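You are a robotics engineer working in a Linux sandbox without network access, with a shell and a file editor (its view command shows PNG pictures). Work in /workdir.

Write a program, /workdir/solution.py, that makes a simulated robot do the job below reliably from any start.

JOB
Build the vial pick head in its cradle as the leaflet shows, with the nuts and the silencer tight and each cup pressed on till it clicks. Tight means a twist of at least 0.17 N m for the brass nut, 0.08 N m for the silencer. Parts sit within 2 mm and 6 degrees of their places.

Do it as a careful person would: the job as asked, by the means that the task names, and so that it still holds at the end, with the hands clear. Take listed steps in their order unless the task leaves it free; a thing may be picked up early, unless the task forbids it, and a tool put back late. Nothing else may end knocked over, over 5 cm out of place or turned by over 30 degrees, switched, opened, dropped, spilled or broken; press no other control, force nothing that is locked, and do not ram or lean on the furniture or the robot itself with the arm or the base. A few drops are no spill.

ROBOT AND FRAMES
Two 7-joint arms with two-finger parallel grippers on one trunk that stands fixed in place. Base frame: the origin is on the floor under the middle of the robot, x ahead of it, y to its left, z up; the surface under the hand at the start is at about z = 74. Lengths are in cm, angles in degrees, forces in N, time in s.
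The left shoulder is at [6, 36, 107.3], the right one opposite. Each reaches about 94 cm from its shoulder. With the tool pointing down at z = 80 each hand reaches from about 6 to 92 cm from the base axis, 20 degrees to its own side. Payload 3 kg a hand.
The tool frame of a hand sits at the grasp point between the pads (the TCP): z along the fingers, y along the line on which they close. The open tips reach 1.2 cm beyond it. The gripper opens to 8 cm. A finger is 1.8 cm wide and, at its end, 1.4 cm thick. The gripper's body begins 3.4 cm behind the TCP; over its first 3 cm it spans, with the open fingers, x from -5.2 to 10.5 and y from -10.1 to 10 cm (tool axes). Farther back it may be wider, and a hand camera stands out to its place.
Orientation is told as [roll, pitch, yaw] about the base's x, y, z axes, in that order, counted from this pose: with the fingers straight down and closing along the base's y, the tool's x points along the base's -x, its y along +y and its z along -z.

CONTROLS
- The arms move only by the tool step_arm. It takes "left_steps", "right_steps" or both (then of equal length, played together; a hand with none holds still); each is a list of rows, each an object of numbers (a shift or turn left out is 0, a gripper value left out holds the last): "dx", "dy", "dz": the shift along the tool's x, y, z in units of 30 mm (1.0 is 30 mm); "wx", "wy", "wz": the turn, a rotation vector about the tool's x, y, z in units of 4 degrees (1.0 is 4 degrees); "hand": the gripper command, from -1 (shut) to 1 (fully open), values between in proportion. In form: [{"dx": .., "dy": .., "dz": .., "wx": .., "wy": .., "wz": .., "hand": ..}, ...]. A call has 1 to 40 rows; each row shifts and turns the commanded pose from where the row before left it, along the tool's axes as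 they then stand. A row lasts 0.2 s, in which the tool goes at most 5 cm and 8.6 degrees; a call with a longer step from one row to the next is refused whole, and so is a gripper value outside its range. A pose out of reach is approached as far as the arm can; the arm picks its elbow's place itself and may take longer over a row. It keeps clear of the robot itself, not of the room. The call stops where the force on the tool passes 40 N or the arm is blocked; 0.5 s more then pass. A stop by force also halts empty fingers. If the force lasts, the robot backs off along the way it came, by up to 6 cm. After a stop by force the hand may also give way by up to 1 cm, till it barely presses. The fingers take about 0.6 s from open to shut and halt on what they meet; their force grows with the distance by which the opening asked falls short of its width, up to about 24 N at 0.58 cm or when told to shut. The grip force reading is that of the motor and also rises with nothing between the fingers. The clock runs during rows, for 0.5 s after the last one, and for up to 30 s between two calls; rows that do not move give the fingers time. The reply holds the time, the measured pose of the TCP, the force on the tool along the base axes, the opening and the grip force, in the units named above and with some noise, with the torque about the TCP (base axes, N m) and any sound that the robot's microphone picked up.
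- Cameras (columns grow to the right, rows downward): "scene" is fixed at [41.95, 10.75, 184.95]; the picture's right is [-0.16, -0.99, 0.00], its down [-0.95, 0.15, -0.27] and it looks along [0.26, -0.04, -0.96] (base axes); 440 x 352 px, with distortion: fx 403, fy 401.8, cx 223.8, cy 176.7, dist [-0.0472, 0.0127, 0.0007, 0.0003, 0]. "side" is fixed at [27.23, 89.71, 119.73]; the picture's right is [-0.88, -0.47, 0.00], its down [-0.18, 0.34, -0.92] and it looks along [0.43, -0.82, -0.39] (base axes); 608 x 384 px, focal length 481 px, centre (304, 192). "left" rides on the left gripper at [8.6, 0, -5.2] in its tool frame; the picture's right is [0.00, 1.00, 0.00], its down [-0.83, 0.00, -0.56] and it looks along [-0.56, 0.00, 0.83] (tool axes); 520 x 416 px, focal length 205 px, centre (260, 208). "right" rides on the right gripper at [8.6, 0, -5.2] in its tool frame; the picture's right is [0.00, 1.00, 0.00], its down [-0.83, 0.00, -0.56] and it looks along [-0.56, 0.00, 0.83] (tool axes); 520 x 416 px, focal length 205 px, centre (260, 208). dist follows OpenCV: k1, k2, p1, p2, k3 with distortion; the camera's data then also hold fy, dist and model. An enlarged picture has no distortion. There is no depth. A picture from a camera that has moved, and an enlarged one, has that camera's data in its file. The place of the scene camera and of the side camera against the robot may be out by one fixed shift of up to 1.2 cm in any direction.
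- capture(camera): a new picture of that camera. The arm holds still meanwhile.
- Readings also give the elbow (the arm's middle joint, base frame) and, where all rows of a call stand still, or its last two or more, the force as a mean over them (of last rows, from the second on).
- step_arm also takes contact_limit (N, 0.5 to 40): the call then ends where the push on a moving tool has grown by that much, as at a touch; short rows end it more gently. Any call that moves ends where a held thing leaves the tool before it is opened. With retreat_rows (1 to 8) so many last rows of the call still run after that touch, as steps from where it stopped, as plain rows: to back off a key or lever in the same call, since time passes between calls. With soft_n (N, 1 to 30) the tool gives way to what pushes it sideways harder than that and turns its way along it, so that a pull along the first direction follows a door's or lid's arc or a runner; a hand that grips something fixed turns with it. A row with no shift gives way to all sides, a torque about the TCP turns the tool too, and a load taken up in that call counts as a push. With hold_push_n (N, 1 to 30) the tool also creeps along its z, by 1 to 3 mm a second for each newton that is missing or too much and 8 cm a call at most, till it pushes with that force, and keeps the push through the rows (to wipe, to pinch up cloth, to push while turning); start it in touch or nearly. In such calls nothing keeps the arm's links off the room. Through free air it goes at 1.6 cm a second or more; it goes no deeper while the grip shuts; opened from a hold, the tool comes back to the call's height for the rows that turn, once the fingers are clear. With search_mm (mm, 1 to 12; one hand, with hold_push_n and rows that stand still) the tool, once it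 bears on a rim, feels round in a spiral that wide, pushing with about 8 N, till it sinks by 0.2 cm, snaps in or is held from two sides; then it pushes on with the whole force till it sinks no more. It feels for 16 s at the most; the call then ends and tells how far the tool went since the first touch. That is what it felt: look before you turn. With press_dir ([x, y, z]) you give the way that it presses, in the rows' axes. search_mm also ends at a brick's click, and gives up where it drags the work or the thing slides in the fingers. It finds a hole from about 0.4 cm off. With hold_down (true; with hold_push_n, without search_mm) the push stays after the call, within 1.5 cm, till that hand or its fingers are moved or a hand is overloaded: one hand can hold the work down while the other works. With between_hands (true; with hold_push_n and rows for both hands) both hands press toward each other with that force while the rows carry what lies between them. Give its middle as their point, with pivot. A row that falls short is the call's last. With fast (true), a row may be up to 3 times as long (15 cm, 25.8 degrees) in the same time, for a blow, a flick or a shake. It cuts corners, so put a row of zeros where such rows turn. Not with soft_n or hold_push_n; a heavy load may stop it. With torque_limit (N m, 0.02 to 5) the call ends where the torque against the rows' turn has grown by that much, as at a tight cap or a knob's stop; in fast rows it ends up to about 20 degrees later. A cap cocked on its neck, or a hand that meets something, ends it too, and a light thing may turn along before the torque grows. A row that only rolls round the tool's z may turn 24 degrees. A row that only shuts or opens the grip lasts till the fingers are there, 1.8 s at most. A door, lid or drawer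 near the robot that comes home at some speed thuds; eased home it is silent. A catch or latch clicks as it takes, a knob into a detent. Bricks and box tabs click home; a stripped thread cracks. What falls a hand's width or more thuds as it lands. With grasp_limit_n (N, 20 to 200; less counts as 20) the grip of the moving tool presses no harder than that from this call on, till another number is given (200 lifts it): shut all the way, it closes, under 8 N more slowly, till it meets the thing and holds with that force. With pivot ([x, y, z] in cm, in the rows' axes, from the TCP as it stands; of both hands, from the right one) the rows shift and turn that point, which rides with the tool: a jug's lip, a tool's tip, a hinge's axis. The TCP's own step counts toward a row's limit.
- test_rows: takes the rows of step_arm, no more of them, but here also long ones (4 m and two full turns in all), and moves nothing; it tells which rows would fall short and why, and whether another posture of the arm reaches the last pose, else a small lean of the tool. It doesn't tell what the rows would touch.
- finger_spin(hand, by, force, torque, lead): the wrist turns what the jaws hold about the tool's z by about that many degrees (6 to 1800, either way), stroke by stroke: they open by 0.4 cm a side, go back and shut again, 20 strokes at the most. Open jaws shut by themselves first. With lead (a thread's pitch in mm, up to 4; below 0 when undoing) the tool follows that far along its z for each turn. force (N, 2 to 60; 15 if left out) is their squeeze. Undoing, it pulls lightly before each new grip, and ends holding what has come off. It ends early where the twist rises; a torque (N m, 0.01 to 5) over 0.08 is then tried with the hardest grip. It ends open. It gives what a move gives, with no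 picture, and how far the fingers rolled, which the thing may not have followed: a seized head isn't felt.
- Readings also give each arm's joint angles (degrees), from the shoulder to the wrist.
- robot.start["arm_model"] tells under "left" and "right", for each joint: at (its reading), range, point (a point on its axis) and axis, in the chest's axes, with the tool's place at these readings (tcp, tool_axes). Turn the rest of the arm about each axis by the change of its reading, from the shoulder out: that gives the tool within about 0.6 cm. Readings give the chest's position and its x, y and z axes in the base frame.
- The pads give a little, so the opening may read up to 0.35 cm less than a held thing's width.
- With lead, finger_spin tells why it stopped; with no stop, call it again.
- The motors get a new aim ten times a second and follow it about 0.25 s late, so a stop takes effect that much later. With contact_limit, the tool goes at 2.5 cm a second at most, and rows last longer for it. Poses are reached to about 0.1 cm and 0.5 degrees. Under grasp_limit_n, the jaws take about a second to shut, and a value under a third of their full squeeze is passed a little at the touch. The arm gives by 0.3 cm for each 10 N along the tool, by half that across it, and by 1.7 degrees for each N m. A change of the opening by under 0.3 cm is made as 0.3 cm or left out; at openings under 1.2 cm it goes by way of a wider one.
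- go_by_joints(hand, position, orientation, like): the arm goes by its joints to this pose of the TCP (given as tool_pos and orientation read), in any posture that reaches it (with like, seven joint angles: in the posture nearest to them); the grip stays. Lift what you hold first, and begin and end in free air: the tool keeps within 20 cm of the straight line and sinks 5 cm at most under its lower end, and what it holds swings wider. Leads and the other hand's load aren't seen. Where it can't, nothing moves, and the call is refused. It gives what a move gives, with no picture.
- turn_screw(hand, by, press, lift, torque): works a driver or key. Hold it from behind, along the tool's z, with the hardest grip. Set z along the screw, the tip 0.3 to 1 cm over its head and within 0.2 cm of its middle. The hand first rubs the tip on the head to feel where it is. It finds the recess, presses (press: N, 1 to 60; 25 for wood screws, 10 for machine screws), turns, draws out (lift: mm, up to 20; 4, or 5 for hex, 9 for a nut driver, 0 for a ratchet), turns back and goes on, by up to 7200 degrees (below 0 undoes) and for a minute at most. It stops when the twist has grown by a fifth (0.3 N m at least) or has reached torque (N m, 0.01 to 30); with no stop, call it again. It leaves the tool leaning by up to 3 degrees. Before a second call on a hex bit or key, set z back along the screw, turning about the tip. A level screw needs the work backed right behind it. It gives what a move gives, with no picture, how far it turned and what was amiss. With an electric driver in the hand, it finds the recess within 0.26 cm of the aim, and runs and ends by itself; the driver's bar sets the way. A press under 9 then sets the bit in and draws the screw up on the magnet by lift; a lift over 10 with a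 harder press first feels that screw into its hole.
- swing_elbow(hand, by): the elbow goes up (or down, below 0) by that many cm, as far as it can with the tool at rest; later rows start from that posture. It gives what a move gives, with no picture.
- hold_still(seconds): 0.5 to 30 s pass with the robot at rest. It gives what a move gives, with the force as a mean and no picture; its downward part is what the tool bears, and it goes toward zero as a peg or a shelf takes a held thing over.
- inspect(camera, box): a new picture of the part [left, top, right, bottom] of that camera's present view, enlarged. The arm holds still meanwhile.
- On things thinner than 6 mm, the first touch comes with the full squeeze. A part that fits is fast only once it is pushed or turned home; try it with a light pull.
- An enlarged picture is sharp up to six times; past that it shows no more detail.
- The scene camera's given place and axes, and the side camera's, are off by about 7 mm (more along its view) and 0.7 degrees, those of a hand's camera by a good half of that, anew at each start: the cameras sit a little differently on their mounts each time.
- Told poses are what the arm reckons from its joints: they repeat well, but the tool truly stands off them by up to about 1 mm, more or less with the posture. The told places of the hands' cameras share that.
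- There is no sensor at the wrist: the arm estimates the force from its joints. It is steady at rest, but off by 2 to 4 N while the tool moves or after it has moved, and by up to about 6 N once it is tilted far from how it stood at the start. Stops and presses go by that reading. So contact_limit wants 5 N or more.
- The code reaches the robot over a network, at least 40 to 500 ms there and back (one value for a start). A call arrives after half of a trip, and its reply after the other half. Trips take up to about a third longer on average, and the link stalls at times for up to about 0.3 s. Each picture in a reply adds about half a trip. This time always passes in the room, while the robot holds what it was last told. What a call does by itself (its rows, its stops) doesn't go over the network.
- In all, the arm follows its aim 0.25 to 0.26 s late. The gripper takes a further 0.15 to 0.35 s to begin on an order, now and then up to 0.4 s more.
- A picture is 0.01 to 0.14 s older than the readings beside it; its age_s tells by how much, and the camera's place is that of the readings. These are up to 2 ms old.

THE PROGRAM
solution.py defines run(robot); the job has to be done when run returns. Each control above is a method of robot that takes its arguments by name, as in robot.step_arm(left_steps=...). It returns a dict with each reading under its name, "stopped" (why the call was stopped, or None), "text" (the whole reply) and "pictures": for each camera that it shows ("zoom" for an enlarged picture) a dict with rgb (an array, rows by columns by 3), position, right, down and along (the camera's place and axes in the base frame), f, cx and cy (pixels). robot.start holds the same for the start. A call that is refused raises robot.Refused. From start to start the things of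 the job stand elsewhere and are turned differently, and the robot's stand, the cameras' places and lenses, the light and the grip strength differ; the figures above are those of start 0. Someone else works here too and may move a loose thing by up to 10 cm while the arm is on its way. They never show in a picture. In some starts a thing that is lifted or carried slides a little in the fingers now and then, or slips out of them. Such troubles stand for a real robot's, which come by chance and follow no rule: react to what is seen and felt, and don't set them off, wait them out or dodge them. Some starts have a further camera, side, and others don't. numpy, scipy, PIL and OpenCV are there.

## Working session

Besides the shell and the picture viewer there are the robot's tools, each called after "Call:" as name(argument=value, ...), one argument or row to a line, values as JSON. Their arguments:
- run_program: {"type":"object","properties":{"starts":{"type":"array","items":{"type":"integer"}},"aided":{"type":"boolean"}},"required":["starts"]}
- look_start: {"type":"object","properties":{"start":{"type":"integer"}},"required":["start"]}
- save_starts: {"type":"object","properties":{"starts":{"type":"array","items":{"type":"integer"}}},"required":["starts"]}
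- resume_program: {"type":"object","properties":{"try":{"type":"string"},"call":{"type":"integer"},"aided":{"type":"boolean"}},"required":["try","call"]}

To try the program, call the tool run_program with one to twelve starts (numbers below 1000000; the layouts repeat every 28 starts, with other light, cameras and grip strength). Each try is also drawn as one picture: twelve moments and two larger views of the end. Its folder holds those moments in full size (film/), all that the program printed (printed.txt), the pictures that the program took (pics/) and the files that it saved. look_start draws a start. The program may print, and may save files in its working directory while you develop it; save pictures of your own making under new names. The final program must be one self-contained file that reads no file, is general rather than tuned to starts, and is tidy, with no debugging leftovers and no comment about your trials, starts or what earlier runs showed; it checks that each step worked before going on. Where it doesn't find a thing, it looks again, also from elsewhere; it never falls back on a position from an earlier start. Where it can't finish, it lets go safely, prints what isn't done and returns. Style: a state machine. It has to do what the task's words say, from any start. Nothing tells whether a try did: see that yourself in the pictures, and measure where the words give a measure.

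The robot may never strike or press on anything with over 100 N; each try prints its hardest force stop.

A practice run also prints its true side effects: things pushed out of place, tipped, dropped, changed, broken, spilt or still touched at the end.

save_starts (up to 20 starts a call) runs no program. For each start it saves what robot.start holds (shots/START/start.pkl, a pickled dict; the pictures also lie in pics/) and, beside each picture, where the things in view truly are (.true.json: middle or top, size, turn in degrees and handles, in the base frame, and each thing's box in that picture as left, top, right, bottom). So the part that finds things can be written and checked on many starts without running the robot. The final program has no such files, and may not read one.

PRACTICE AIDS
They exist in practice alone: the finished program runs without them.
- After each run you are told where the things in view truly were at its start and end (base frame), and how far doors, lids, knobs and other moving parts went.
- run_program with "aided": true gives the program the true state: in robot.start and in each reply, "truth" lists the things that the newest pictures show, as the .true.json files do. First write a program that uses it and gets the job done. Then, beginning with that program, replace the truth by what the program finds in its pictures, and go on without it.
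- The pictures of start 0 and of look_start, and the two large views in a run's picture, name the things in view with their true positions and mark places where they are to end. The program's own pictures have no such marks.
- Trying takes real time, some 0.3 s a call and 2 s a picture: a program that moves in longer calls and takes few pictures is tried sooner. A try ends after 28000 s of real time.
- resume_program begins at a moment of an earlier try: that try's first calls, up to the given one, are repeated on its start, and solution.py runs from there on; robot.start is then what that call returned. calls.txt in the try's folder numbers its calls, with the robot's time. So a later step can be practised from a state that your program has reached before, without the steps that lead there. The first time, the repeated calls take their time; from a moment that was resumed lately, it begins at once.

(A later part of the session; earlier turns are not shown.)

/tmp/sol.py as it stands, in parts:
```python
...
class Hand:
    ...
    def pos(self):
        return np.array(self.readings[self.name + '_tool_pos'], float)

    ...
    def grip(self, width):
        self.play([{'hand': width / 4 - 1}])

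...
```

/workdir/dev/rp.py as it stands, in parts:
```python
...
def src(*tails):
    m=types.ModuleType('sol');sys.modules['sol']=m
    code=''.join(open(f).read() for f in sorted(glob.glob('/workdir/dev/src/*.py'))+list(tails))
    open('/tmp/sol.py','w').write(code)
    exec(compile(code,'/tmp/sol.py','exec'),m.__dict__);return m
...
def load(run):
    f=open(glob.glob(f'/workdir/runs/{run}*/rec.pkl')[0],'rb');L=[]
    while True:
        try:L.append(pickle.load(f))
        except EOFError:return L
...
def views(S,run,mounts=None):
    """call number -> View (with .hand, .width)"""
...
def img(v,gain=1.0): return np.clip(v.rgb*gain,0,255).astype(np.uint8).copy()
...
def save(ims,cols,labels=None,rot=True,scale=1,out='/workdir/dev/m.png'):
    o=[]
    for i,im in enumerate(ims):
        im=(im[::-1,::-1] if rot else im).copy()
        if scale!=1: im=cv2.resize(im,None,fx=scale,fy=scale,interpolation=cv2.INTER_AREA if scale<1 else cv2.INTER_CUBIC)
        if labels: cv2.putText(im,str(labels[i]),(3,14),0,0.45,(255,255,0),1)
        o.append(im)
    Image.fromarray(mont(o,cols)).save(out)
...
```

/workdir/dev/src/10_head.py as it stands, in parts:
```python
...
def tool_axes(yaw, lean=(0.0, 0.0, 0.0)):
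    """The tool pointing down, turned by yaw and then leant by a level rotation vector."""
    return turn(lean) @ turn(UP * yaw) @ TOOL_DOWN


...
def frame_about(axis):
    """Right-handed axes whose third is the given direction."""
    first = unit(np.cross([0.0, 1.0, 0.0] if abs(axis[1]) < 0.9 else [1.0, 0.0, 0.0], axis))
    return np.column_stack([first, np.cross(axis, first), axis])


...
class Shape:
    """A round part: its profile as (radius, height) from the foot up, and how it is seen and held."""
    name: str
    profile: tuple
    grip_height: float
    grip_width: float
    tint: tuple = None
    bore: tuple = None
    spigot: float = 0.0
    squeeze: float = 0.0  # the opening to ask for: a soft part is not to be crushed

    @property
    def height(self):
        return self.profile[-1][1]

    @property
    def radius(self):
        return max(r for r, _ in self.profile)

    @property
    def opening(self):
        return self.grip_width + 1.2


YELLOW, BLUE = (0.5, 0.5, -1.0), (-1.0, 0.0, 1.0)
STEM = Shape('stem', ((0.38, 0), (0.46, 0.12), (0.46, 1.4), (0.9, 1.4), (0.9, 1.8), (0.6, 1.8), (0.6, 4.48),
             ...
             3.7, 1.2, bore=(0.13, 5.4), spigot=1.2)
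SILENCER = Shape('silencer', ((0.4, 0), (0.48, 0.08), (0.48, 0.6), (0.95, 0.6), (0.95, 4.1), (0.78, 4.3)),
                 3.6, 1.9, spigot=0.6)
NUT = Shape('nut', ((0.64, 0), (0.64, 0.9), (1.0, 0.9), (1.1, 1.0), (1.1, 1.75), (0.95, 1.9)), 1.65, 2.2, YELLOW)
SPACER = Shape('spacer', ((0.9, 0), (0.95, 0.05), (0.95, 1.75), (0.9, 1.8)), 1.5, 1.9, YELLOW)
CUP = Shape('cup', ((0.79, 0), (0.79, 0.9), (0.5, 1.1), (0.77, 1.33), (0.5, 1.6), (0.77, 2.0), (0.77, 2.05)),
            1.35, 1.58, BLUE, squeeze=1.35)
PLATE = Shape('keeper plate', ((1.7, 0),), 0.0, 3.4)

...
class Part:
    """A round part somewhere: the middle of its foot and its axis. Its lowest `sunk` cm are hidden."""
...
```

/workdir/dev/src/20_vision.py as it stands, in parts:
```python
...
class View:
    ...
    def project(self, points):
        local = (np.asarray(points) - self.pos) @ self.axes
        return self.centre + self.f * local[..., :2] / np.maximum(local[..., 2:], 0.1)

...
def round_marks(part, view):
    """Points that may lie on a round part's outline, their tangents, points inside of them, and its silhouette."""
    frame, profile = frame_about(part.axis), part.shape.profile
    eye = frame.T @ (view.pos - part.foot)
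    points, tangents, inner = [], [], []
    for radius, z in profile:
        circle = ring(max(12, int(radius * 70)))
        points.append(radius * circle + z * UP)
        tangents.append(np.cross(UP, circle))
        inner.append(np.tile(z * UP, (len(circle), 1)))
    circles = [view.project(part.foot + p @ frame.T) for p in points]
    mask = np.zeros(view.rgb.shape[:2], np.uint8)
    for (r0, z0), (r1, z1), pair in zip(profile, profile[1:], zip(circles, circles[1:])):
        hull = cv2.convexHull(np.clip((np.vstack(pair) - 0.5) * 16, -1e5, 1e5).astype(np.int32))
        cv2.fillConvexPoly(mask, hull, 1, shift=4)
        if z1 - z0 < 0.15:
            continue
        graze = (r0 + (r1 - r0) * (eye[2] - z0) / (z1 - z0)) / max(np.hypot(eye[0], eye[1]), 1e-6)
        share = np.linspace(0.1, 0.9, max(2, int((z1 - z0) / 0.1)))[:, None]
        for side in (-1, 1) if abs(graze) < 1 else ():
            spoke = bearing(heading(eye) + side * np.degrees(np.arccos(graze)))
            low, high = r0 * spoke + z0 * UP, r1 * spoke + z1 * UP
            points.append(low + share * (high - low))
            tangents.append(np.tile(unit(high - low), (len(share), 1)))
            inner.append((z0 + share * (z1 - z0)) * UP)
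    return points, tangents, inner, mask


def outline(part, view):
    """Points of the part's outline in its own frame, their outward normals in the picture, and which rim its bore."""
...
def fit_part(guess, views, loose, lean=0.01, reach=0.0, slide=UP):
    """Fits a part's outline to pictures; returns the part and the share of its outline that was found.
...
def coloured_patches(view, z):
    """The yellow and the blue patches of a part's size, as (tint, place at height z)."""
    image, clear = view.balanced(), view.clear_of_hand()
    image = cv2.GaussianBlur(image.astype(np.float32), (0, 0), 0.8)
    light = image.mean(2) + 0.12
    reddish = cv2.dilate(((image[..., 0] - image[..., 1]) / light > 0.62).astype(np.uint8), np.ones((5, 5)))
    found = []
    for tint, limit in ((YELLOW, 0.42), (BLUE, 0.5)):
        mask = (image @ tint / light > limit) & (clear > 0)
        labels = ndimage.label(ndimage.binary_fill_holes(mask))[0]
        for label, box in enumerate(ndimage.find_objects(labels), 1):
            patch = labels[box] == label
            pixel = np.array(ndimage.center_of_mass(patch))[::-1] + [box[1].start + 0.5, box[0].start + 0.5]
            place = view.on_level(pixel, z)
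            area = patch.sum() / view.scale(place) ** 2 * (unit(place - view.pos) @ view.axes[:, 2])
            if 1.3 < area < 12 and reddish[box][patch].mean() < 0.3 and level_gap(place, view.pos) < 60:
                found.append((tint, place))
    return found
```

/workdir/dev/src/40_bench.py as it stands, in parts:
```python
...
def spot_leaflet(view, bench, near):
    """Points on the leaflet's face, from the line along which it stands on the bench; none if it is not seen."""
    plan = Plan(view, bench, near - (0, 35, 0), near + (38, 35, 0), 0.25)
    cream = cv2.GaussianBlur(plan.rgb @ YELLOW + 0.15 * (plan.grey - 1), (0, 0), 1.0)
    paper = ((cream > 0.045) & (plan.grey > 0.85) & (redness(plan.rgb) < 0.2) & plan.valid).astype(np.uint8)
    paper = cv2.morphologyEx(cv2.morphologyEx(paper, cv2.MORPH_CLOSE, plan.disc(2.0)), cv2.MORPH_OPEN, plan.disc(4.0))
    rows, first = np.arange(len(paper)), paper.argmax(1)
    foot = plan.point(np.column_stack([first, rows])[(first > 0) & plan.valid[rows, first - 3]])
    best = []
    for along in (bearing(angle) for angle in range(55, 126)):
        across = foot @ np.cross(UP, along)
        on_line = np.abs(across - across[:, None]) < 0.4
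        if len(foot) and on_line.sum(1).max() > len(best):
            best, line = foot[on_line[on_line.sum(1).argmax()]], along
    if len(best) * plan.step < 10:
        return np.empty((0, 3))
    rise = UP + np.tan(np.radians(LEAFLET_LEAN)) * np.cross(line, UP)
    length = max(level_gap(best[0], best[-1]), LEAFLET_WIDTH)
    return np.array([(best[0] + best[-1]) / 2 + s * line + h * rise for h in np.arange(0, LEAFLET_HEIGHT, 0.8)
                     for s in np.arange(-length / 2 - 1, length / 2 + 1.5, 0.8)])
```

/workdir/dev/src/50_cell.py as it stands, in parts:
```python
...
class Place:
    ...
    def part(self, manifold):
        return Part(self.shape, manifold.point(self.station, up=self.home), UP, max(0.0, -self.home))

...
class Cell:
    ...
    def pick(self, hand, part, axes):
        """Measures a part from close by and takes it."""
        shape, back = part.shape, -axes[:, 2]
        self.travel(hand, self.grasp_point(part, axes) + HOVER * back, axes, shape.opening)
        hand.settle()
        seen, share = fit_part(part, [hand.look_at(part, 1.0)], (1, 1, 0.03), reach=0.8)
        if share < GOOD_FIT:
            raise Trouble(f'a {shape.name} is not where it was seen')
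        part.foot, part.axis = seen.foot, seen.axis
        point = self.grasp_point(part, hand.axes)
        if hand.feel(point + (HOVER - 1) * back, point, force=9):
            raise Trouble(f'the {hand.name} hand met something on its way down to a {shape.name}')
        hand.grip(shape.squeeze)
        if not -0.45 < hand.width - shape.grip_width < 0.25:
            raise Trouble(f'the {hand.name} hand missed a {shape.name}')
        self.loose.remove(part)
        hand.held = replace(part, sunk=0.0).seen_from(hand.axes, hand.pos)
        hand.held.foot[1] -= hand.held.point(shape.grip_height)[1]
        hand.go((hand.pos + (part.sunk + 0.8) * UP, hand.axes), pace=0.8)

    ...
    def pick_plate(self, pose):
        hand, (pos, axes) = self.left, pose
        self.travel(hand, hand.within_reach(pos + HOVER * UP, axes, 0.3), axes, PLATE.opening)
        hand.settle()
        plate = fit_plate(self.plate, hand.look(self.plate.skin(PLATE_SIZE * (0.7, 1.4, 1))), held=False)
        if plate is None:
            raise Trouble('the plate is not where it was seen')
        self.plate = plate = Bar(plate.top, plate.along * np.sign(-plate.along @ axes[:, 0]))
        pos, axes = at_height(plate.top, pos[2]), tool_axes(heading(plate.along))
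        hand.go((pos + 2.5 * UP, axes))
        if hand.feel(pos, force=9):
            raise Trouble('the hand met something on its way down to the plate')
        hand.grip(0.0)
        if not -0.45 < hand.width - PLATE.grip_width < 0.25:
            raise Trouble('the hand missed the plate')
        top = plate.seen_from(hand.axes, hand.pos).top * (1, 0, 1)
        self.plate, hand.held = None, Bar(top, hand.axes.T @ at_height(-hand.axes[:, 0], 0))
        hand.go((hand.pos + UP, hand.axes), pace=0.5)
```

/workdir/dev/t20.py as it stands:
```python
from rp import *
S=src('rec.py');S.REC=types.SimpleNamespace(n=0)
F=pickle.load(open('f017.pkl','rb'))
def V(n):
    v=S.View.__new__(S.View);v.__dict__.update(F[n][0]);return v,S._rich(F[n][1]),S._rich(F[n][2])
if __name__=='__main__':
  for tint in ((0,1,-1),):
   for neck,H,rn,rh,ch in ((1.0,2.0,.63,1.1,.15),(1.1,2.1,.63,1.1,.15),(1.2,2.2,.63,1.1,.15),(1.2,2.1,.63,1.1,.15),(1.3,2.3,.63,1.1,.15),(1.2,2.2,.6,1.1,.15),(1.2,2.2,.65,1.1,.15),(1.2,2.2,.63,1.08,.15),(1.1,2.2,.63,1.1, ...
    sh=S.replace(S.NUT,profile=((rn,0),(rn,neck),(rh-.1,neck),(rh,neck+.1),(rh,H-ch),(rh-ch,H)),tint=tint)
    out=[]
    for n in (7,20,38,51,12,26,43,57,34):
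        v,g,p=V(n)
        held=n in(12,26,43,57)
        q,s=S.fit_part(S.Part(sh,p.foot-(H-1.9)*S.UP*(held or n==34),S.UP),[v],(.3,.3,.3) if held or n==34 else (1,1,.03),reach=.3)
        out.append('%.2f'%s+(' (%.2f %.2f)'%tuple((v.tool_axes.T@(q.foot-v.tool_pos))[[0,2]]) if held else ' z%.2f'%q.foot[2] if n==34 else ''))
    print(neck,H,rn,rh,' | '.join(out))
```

```bash
cd /workdir/dev && python3 - <<'E'
p='src/10_head.py';s=open(p).read()
s=s.replace("""    squeeze: float = 0.0  # the opening to ask for: a soft part is not to be crushed
""","""    round_from: float = 0.0
""")
s=s.replace("1.35, 1.58, BLUE, squeeze=1.35)","1.35, 1.58, BLUE)")
s=s.replace("YELLOW, BLUE = (0.5, 0.5, -1.0), (-1.0, 0.0, 1.0)","YELLOW, BLUE = (0.0, 1.0, -1.0), (-1.0, 0.0, 1.0)")
s=s.replace("""NUT = Shape('nut', ((0.64, 0), (0.64, 0.9), (1.0, 0.9), (1.1, 1.0), (1.1, 1.75), (0.95, 1.9)), 1.65, 2.2, YELLOW)""",
"""NUT = Shape('nut', ((0.63, 0), (0.63, 1.1), (1.0, 1.1), (1.1, 1.2), (1.1, 1.95), (0.95, 2.1)), 1.75, 2.2, YELLOW)""")
s=s.replace("""((0.4, 0), (0.48, 0.08), (0.48, 0.6), (0.95, 0.6), (0.95, 4.1), (0.78, 4.3)),
                 3.6, 1.9, spigot=0.6)""","""((0.48, 0), (0.48, 0.6), (1.05, 0.6), (1.05, 1.29), (0.95, 1.3), (0.95, 4.1), (0.78, 4.3)),
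                 3.6, 1.9, spigot=0.6, round_from=1.3)""")
open(p,'w').write(s)
p='src/20_vision.py';s=open(p).read()
s=s.replace("""    frame, profile = frame_about(part.axis), part.shape.profile
    eye""","""    frame, profile = frame_about(part.axis), [p for p in part.shape.profile if p[1] >= part.shape.round_from]
    eye""")
open(p,'w').write(s)
p='src/50_cell.py';s=open(p).read()
s=s.replace("hand.grip(shape.squeeze)","hand.grip(0.0)")
open(p,'w').write(s)
E
grep -n YELLOW src/*.py
cat > t21.py <<'E'
from t20 import *
for b,H,ch,r in ((1.3,4.3,.2,.95),(1.2,4.3,.2,.95),(1.4,4.3,.2,.95),(1.2,4.2,.2,.95),(1.3,4.4,.2,.95),(1.4,4.4,.2,.95),(1.3,4.3,.15,.95),(1.3,4.3,.25,.95),(1.3,4.3,.3,.95)):
    sh=S.replace(S.SILENCER,profile=((r,b),(r,H-ch),(.78,H)),round_from=0)
    out=[]
    for n in (66,78,71,84):
        v,g,p=V(n);held=n in (71,84)
        q,s=S.fit_part(S.Part(sh,g.foot,S.UP),[v],(.3,.3,.3) if held else (1,1,.03),reach=.3)
        out.append('%.2f'%s+(' (%.2f %.2f)'%tuple((v.tool_axes.T@(q.foot-v.tool_pos))[[0,2]]) if held else str(q.foot)))
    print(b,H,ch,' | '.join(out))
print(F[71][1],F[84][1])
E
python3 t21.py
```

```text
src/10_head.py:154:YELLOW, BLUE = (0.0, 1.0, -1.0), (-1.0, 0.0, 1.0)
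src/10_head.py:160:NUT = Shape('nut', ((0.63, 0), (0.63, 1.1), (1.0, 1.1), (1.1, 1.2), (1.1, 1.95), (0.95, 2.1)), 1.75, 2.2, YELLOW)
src/10_head.py:161:SPACER = Shape('spacer', ((0.9, 0), (0.95, 0.05), (0.95, 1.75), (0.9, 1.8)), 1.5, 1.9, YELLOW)
src/20_vision.py:275:        layers = [-(image @ shape.tint)] if self.tinted else [image.mean(2), 2 * (image @ YELLOW)]
src/20_vision.py:371:    for tint, limit in ((YELLOW, 0.42), (BLUE, 0.5)):
src/40_bench.py:104:    cream = cv2.GaussianBlur(plan.rgb @ YELLOW + 0.15 * (plan.grey - 1), (0, 0), 1.0)
1.3 4.3 0.2 0.85[60.06 50.36 74.92] | 0.91[63.4   8.12 73.94] | 0.88 (-0.25 3.74) | 0.80 (-0.20 3.67)
1.2 4.3 0.2 0.81[60.04 50.36 74.93] | 0.81[63.38  8.1  73.95] | 0.72 (-0.42 3.83) | 0.64 (-0.39 3.76)
1.4 4.3 0.2 1.00[60.06 50.36 74.92] | 1.00[63.39  8.1  73.94] | 0.92 (-0.07 3.65) | 0.94 (-0.01 3.58)
1.2 4.2 0.2 0.93[60.16 50.33 74.93] | 0.99[63.47  8.18 73.94] | 0.89 (-0.25 3.64) | 0.81 (-0.20 3.57)
1.3 4.4 0.2 0.82[59.96 50.39 74.93] | 0.79[63.31  8.04 73.94] | 0.65 (0.16 3.63) | 0.63 (-0.09 3.56)
1.4 4.4 0.2 0.82[59.96 50.39 74.93] | 0.87[63.33  8.06 73.93] | 0.88 (-0.25 3.84) | 0.80 (-0.20 3.77)
1.3 4.3 0.15 0.80[60.02 50.37 74.93] | 0.84[63.39  8.11 73.93] | 0.89 (-0.26 3.75) | 0.78 (-0.21 3.68)
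1.3 4.3 0.25 0.96[60.1  50.35 74.92] | 1.00[63.42  8.13 73.94] | 0.88 (-0.25 3.74) | 0.80 (-0.20 3.67)
1.3 4.3 0.3 0.88[60.13 50.34 74.93] | 0.88[63.43  8.15 73.94] | 0.85 (-0.25 3.74) | 0.82 (-0.20 3.67)
('Part', {'shape': ('Shape', 'SILENCER'), 'foot': ('A', [63.4129, 7.9267, 75.2961]), 'axis': ('A', [-0.0006, -0.0016, 1.0]), 'sunk': 0.0}) ('Part', {'shape': ('Shape', 'SILENCER'), 'foot': ('A', [76.9389, -1.4105, 80.1448]), 'axis': ('A', [-0.0052, -0.0017, 1.0]), 'sunk': 0.0})
```

```bash
cd /workdir/dev && python3 - <<'E'
p='src/10_head.py';s=open(p).read()
s=s.replace("(1.05, 1.29), (0.95, 1.3), (0.95, 4.1), (0.78, 4.3)),\n                 3.6, 1.9, spigot=0.6, round_from=1.3)","(1.05, 1.39), (0.95, 1.4), (0.95, 4.1), (0.78, 4.3)),\n                 3.6, 1.9, spigot=0.6, round_from=1.4)")
s=s.replace("PLATE = Shape('keeper plate', ((1.7, 0),), 0.0, 3.4)","STUD = Shape('stud', ((0.29, 0), (0.29, 1.0), (0.21, 1.1)), 0.6, 0.6)\nPLATE = Shape('keeper plate', ((1.7, 0),), 0.0, 3.4)")
open(p,'w').write(s)
p='src/20_vision.py';s=open(p).read()
s=s.replace("((YELLOW, 0.42), (BLUE, 0.5))","((YELLOW, 0.34), (BLUE, 0.5))")
s=s.replace("""    reddish = cv2.dilate(((image[..., 0] - image[..., 1]) / light > 0.62).astype(np.uint8), np.ones((5, 5)))
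""","")
s=s.replace(" and reddish[box][patch].mean() < 0.3","")
open(p,'w').write(s)
p='src/40_bench.py';s=open(p).read()
s=s.replace("(cream > 0.045)","(cream > 0.04)")
open(p,'w').write(s)
E
cat > t22.py <<'E'
from t20 import *
ims=[]
for prof in (((0.29, 0), (0.29, 1.0), (0.21, 1.1)),((0.3, 0), (0.3, 1.0), (0.22, 1.1)),((0.27, 0), (0.27, 1.0), (0.21, 1.1)),((0.3, 0), (0.3, 0.9), (0.22, 1.0)),((0.3, 0), (0.3, 1.1), (0.22, 1.2))):
  for n,y in((26,3),(57,21),(63,21)):
    v,g,p=V(n)
    q,s=S.fit_part(S.Part(S.replace(S.STUD,profile=prof),np.array([77,y,79.92]),S.UP),[v],(.3,.3,.02),reach=.25)
    print(prof[1],n,q.foot,round(s,2))
    if prof[1]==(0.29,1.0):
        im=cv2.resize(img(v,1.),None,fx=5,fy=5,interpolation=cv2.INTER_CUBIC)
        pts,_,_=S.outline(q,v);px=v.project(q.foot+pts@S.frame_about(q.axis).T)*5
        for u in px: cv2.circle(im,(int(u[0]),int(u[1])),1,(0,255,0),-1)
        c=px.mean(0).astype(int);ims.append(im[max(0,c[1]-220):max(0,c[1]-220)+440,c[0]-150:c[0]+150])
save(ims,3)
E
python3 t22.py
cat > t23.py <<'E'
from rp import *
S=src()
for run in ('010_start4','010_start7','010_start8','011_start4','011_start7','015_start0','015_start7'):
    W=views(S,run);L=load(run)
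    for n,v in W.items():
        if L[n][0]=='capture' and v.pos[2]>95:
            P=S.coloured_patches(v,75.0);lf=S.spot_leaflet(v,74.0,np.array([77,12,78.6]))
            print(run,n,v.hand,'Y',sum(t==S.YELLOW and p[0]<93 for t,p in P),'B',sum(t==S.BLUE and p[0]<93 for t,p in P),len(P),lf[[0,49]][:,:2].ravel() if len(lf) else None)
E
python3 t23.py
```

```text
(0.29, 1.0) 26 [76.95  3.01 79.92] 1.0
(0.29, 1.0) 57 [76.95 20.97 79.92] 1.0
(0.29, 1.0) 63 [76.94 20.95 79.92] 0.96
(0.3, 1.0) 26 [76.95  3.01 79.92] 0.98
(0.3, 1.0) 57 [76.95 20.97 79.92] 1.0
(0.3, 1.0) 63 [76.94 20.95 79.92] 0.96
(0.27, 1.0) 26 [76.96  3.02 79.92] 1.0
(0.27, 1.0) 57 [76.96 20.98 79.92] 0.95
(0.27, 1.0) 63 [76.94 20.96 79.92] 0.84
(0.3, 0.9) 26 [76.95  2.95 79.92] 0.93
(0.3, 0.9) 57 [76.95 20.91 79.92] 0.98
(0.3, 0.9) 63 [76.98 20.92 79.92] 0.98
(0.3, 1.1) 26 [76.95  3.1  79.92] 0.86
(0.3, 1.1) 57 [76.95 21.07 79.92] 0.82
(0.3, 1.1) 63 [76.87 21.02 79.92] 0.78Traceback (most recent call last):
  File "/workdir/dev/t23.py", line 4, in <module>
    W=views(S,run);L=load(run)
  File "/workdir/dev/rp.py", line 37, in views
    L=load(run);out={};last=dict(L[0][2])
  File "/workdir/dev/rp.py", line 16, in load
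    f=open(glob.glob(f'/workdir/runs/{run}*/rec.pkl')[0],'rb');L=[]
           ~~~~~~~~~~~~~~~~~~~~~~~~~~~~~~~~~~~~~~~~~~^^^
IndexError: list index out of range
```

View /workdir/dev/m.png

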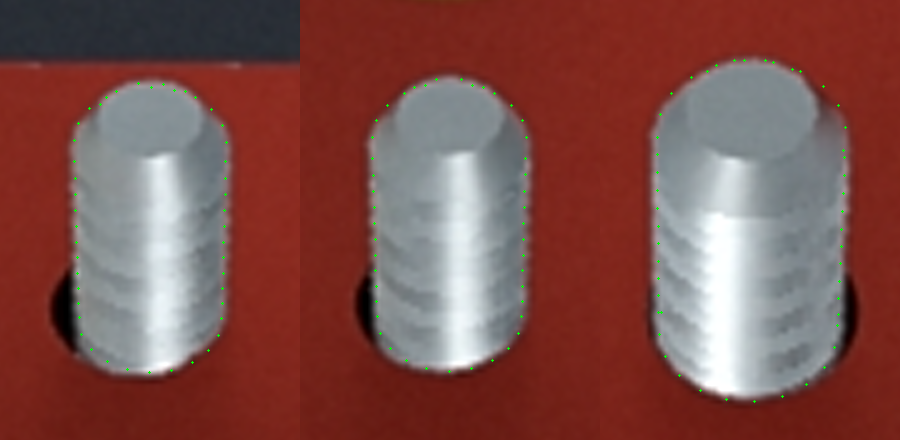

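```bash
cd /workdir/dev && sed -i 's/((0.29, 0), (0.29, 1.0), (0.21, 1.1))/((0.29, 0), (0.29, 0.85), (0.19, 1.1))/' src/10_head.py && ls ../runs/*/rec.pkl && sed -i "s/'010_start4','010_start7','010_start8',//" t23.py && python3 t23.py
```

```text
../runs/011_start4/rec.pkl
../runs/011_start7/rec.pkl
../runs/012_start0/rec.pkl
../runs/013_start0/rec.pkl
../runs/014_start0/rec.pkl
../runs/015_start0/rec.pkl
../runs/015_start7/rec.pkl
../runs/016_start0/rec.pkl
../runs/017_start0/rec.pkl
011_start4 4 left Y 6 B 5 11 None
011_start4 31 left Y 0 B 0 0 [104.76 -30.29  92.     6.78]
011_start4 34 left Y 0 B 0 1 [100.18 -18.4   88.07  18.89]
011_start4 37 left Y 0 B 0 0 [105.64 -35.98  94.83   1.71]
011_start4 66 right Y 7 B 5 14 [102.25 -23.89  90.14  13.39]
011_start4 82 right Y 7 B 5 13 [102.21 -23.9   90.1   13.38]
011_start4 85 right Y 7 B 5 13 [104.35 -31.    92.89   6.49]
011_start7 4 left Y 5 B 5 11 [ 94.24 -22.    95.6   17.18]
011_start7 31 left Y 1 B 0 1 [ 93.45 -27.72  95.5   11.42]
011_start7 34 left Y 0 B 0 2 [ 93.95 -20.47  96.    18.67]
011_start7 37 left Y 1 B 0 1 [ 92.98 -31.58  95.71   7.53]
011_start7 66 right Y 6 B 5 12 [ 94.72 -21.    96.77  18.15]
011_start7 80 right Y 6 B 5 12 [ 94.7  -20.75  96.75  18.4 ]
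011_start7 83 right Y 7 B 5 12 [ 94.45 -29.85  96.5    9.3 ]
015_start0 3 left Y 5 B 3 9 [ 97.4  -12.    98.09  27.2 ]
015_start0 29 left Y 0 B 0 0 [ 97.   -22.75  97.68  16.44]
015_start0 59 right Y 7 B 5 12 [ 99.   -22.25  99.    16.95]
015_start7 3 left Y 5 B 5 11 [ 94.23 -22.25  95.6   16.93]
015_start7 29 left Y 1 B 0 1 [ 94.24 -22.5   95.61  16.68]
015_start7 59 right Y 7 B 5 12 [ 94.96 -21.    97.01  18.15]
```

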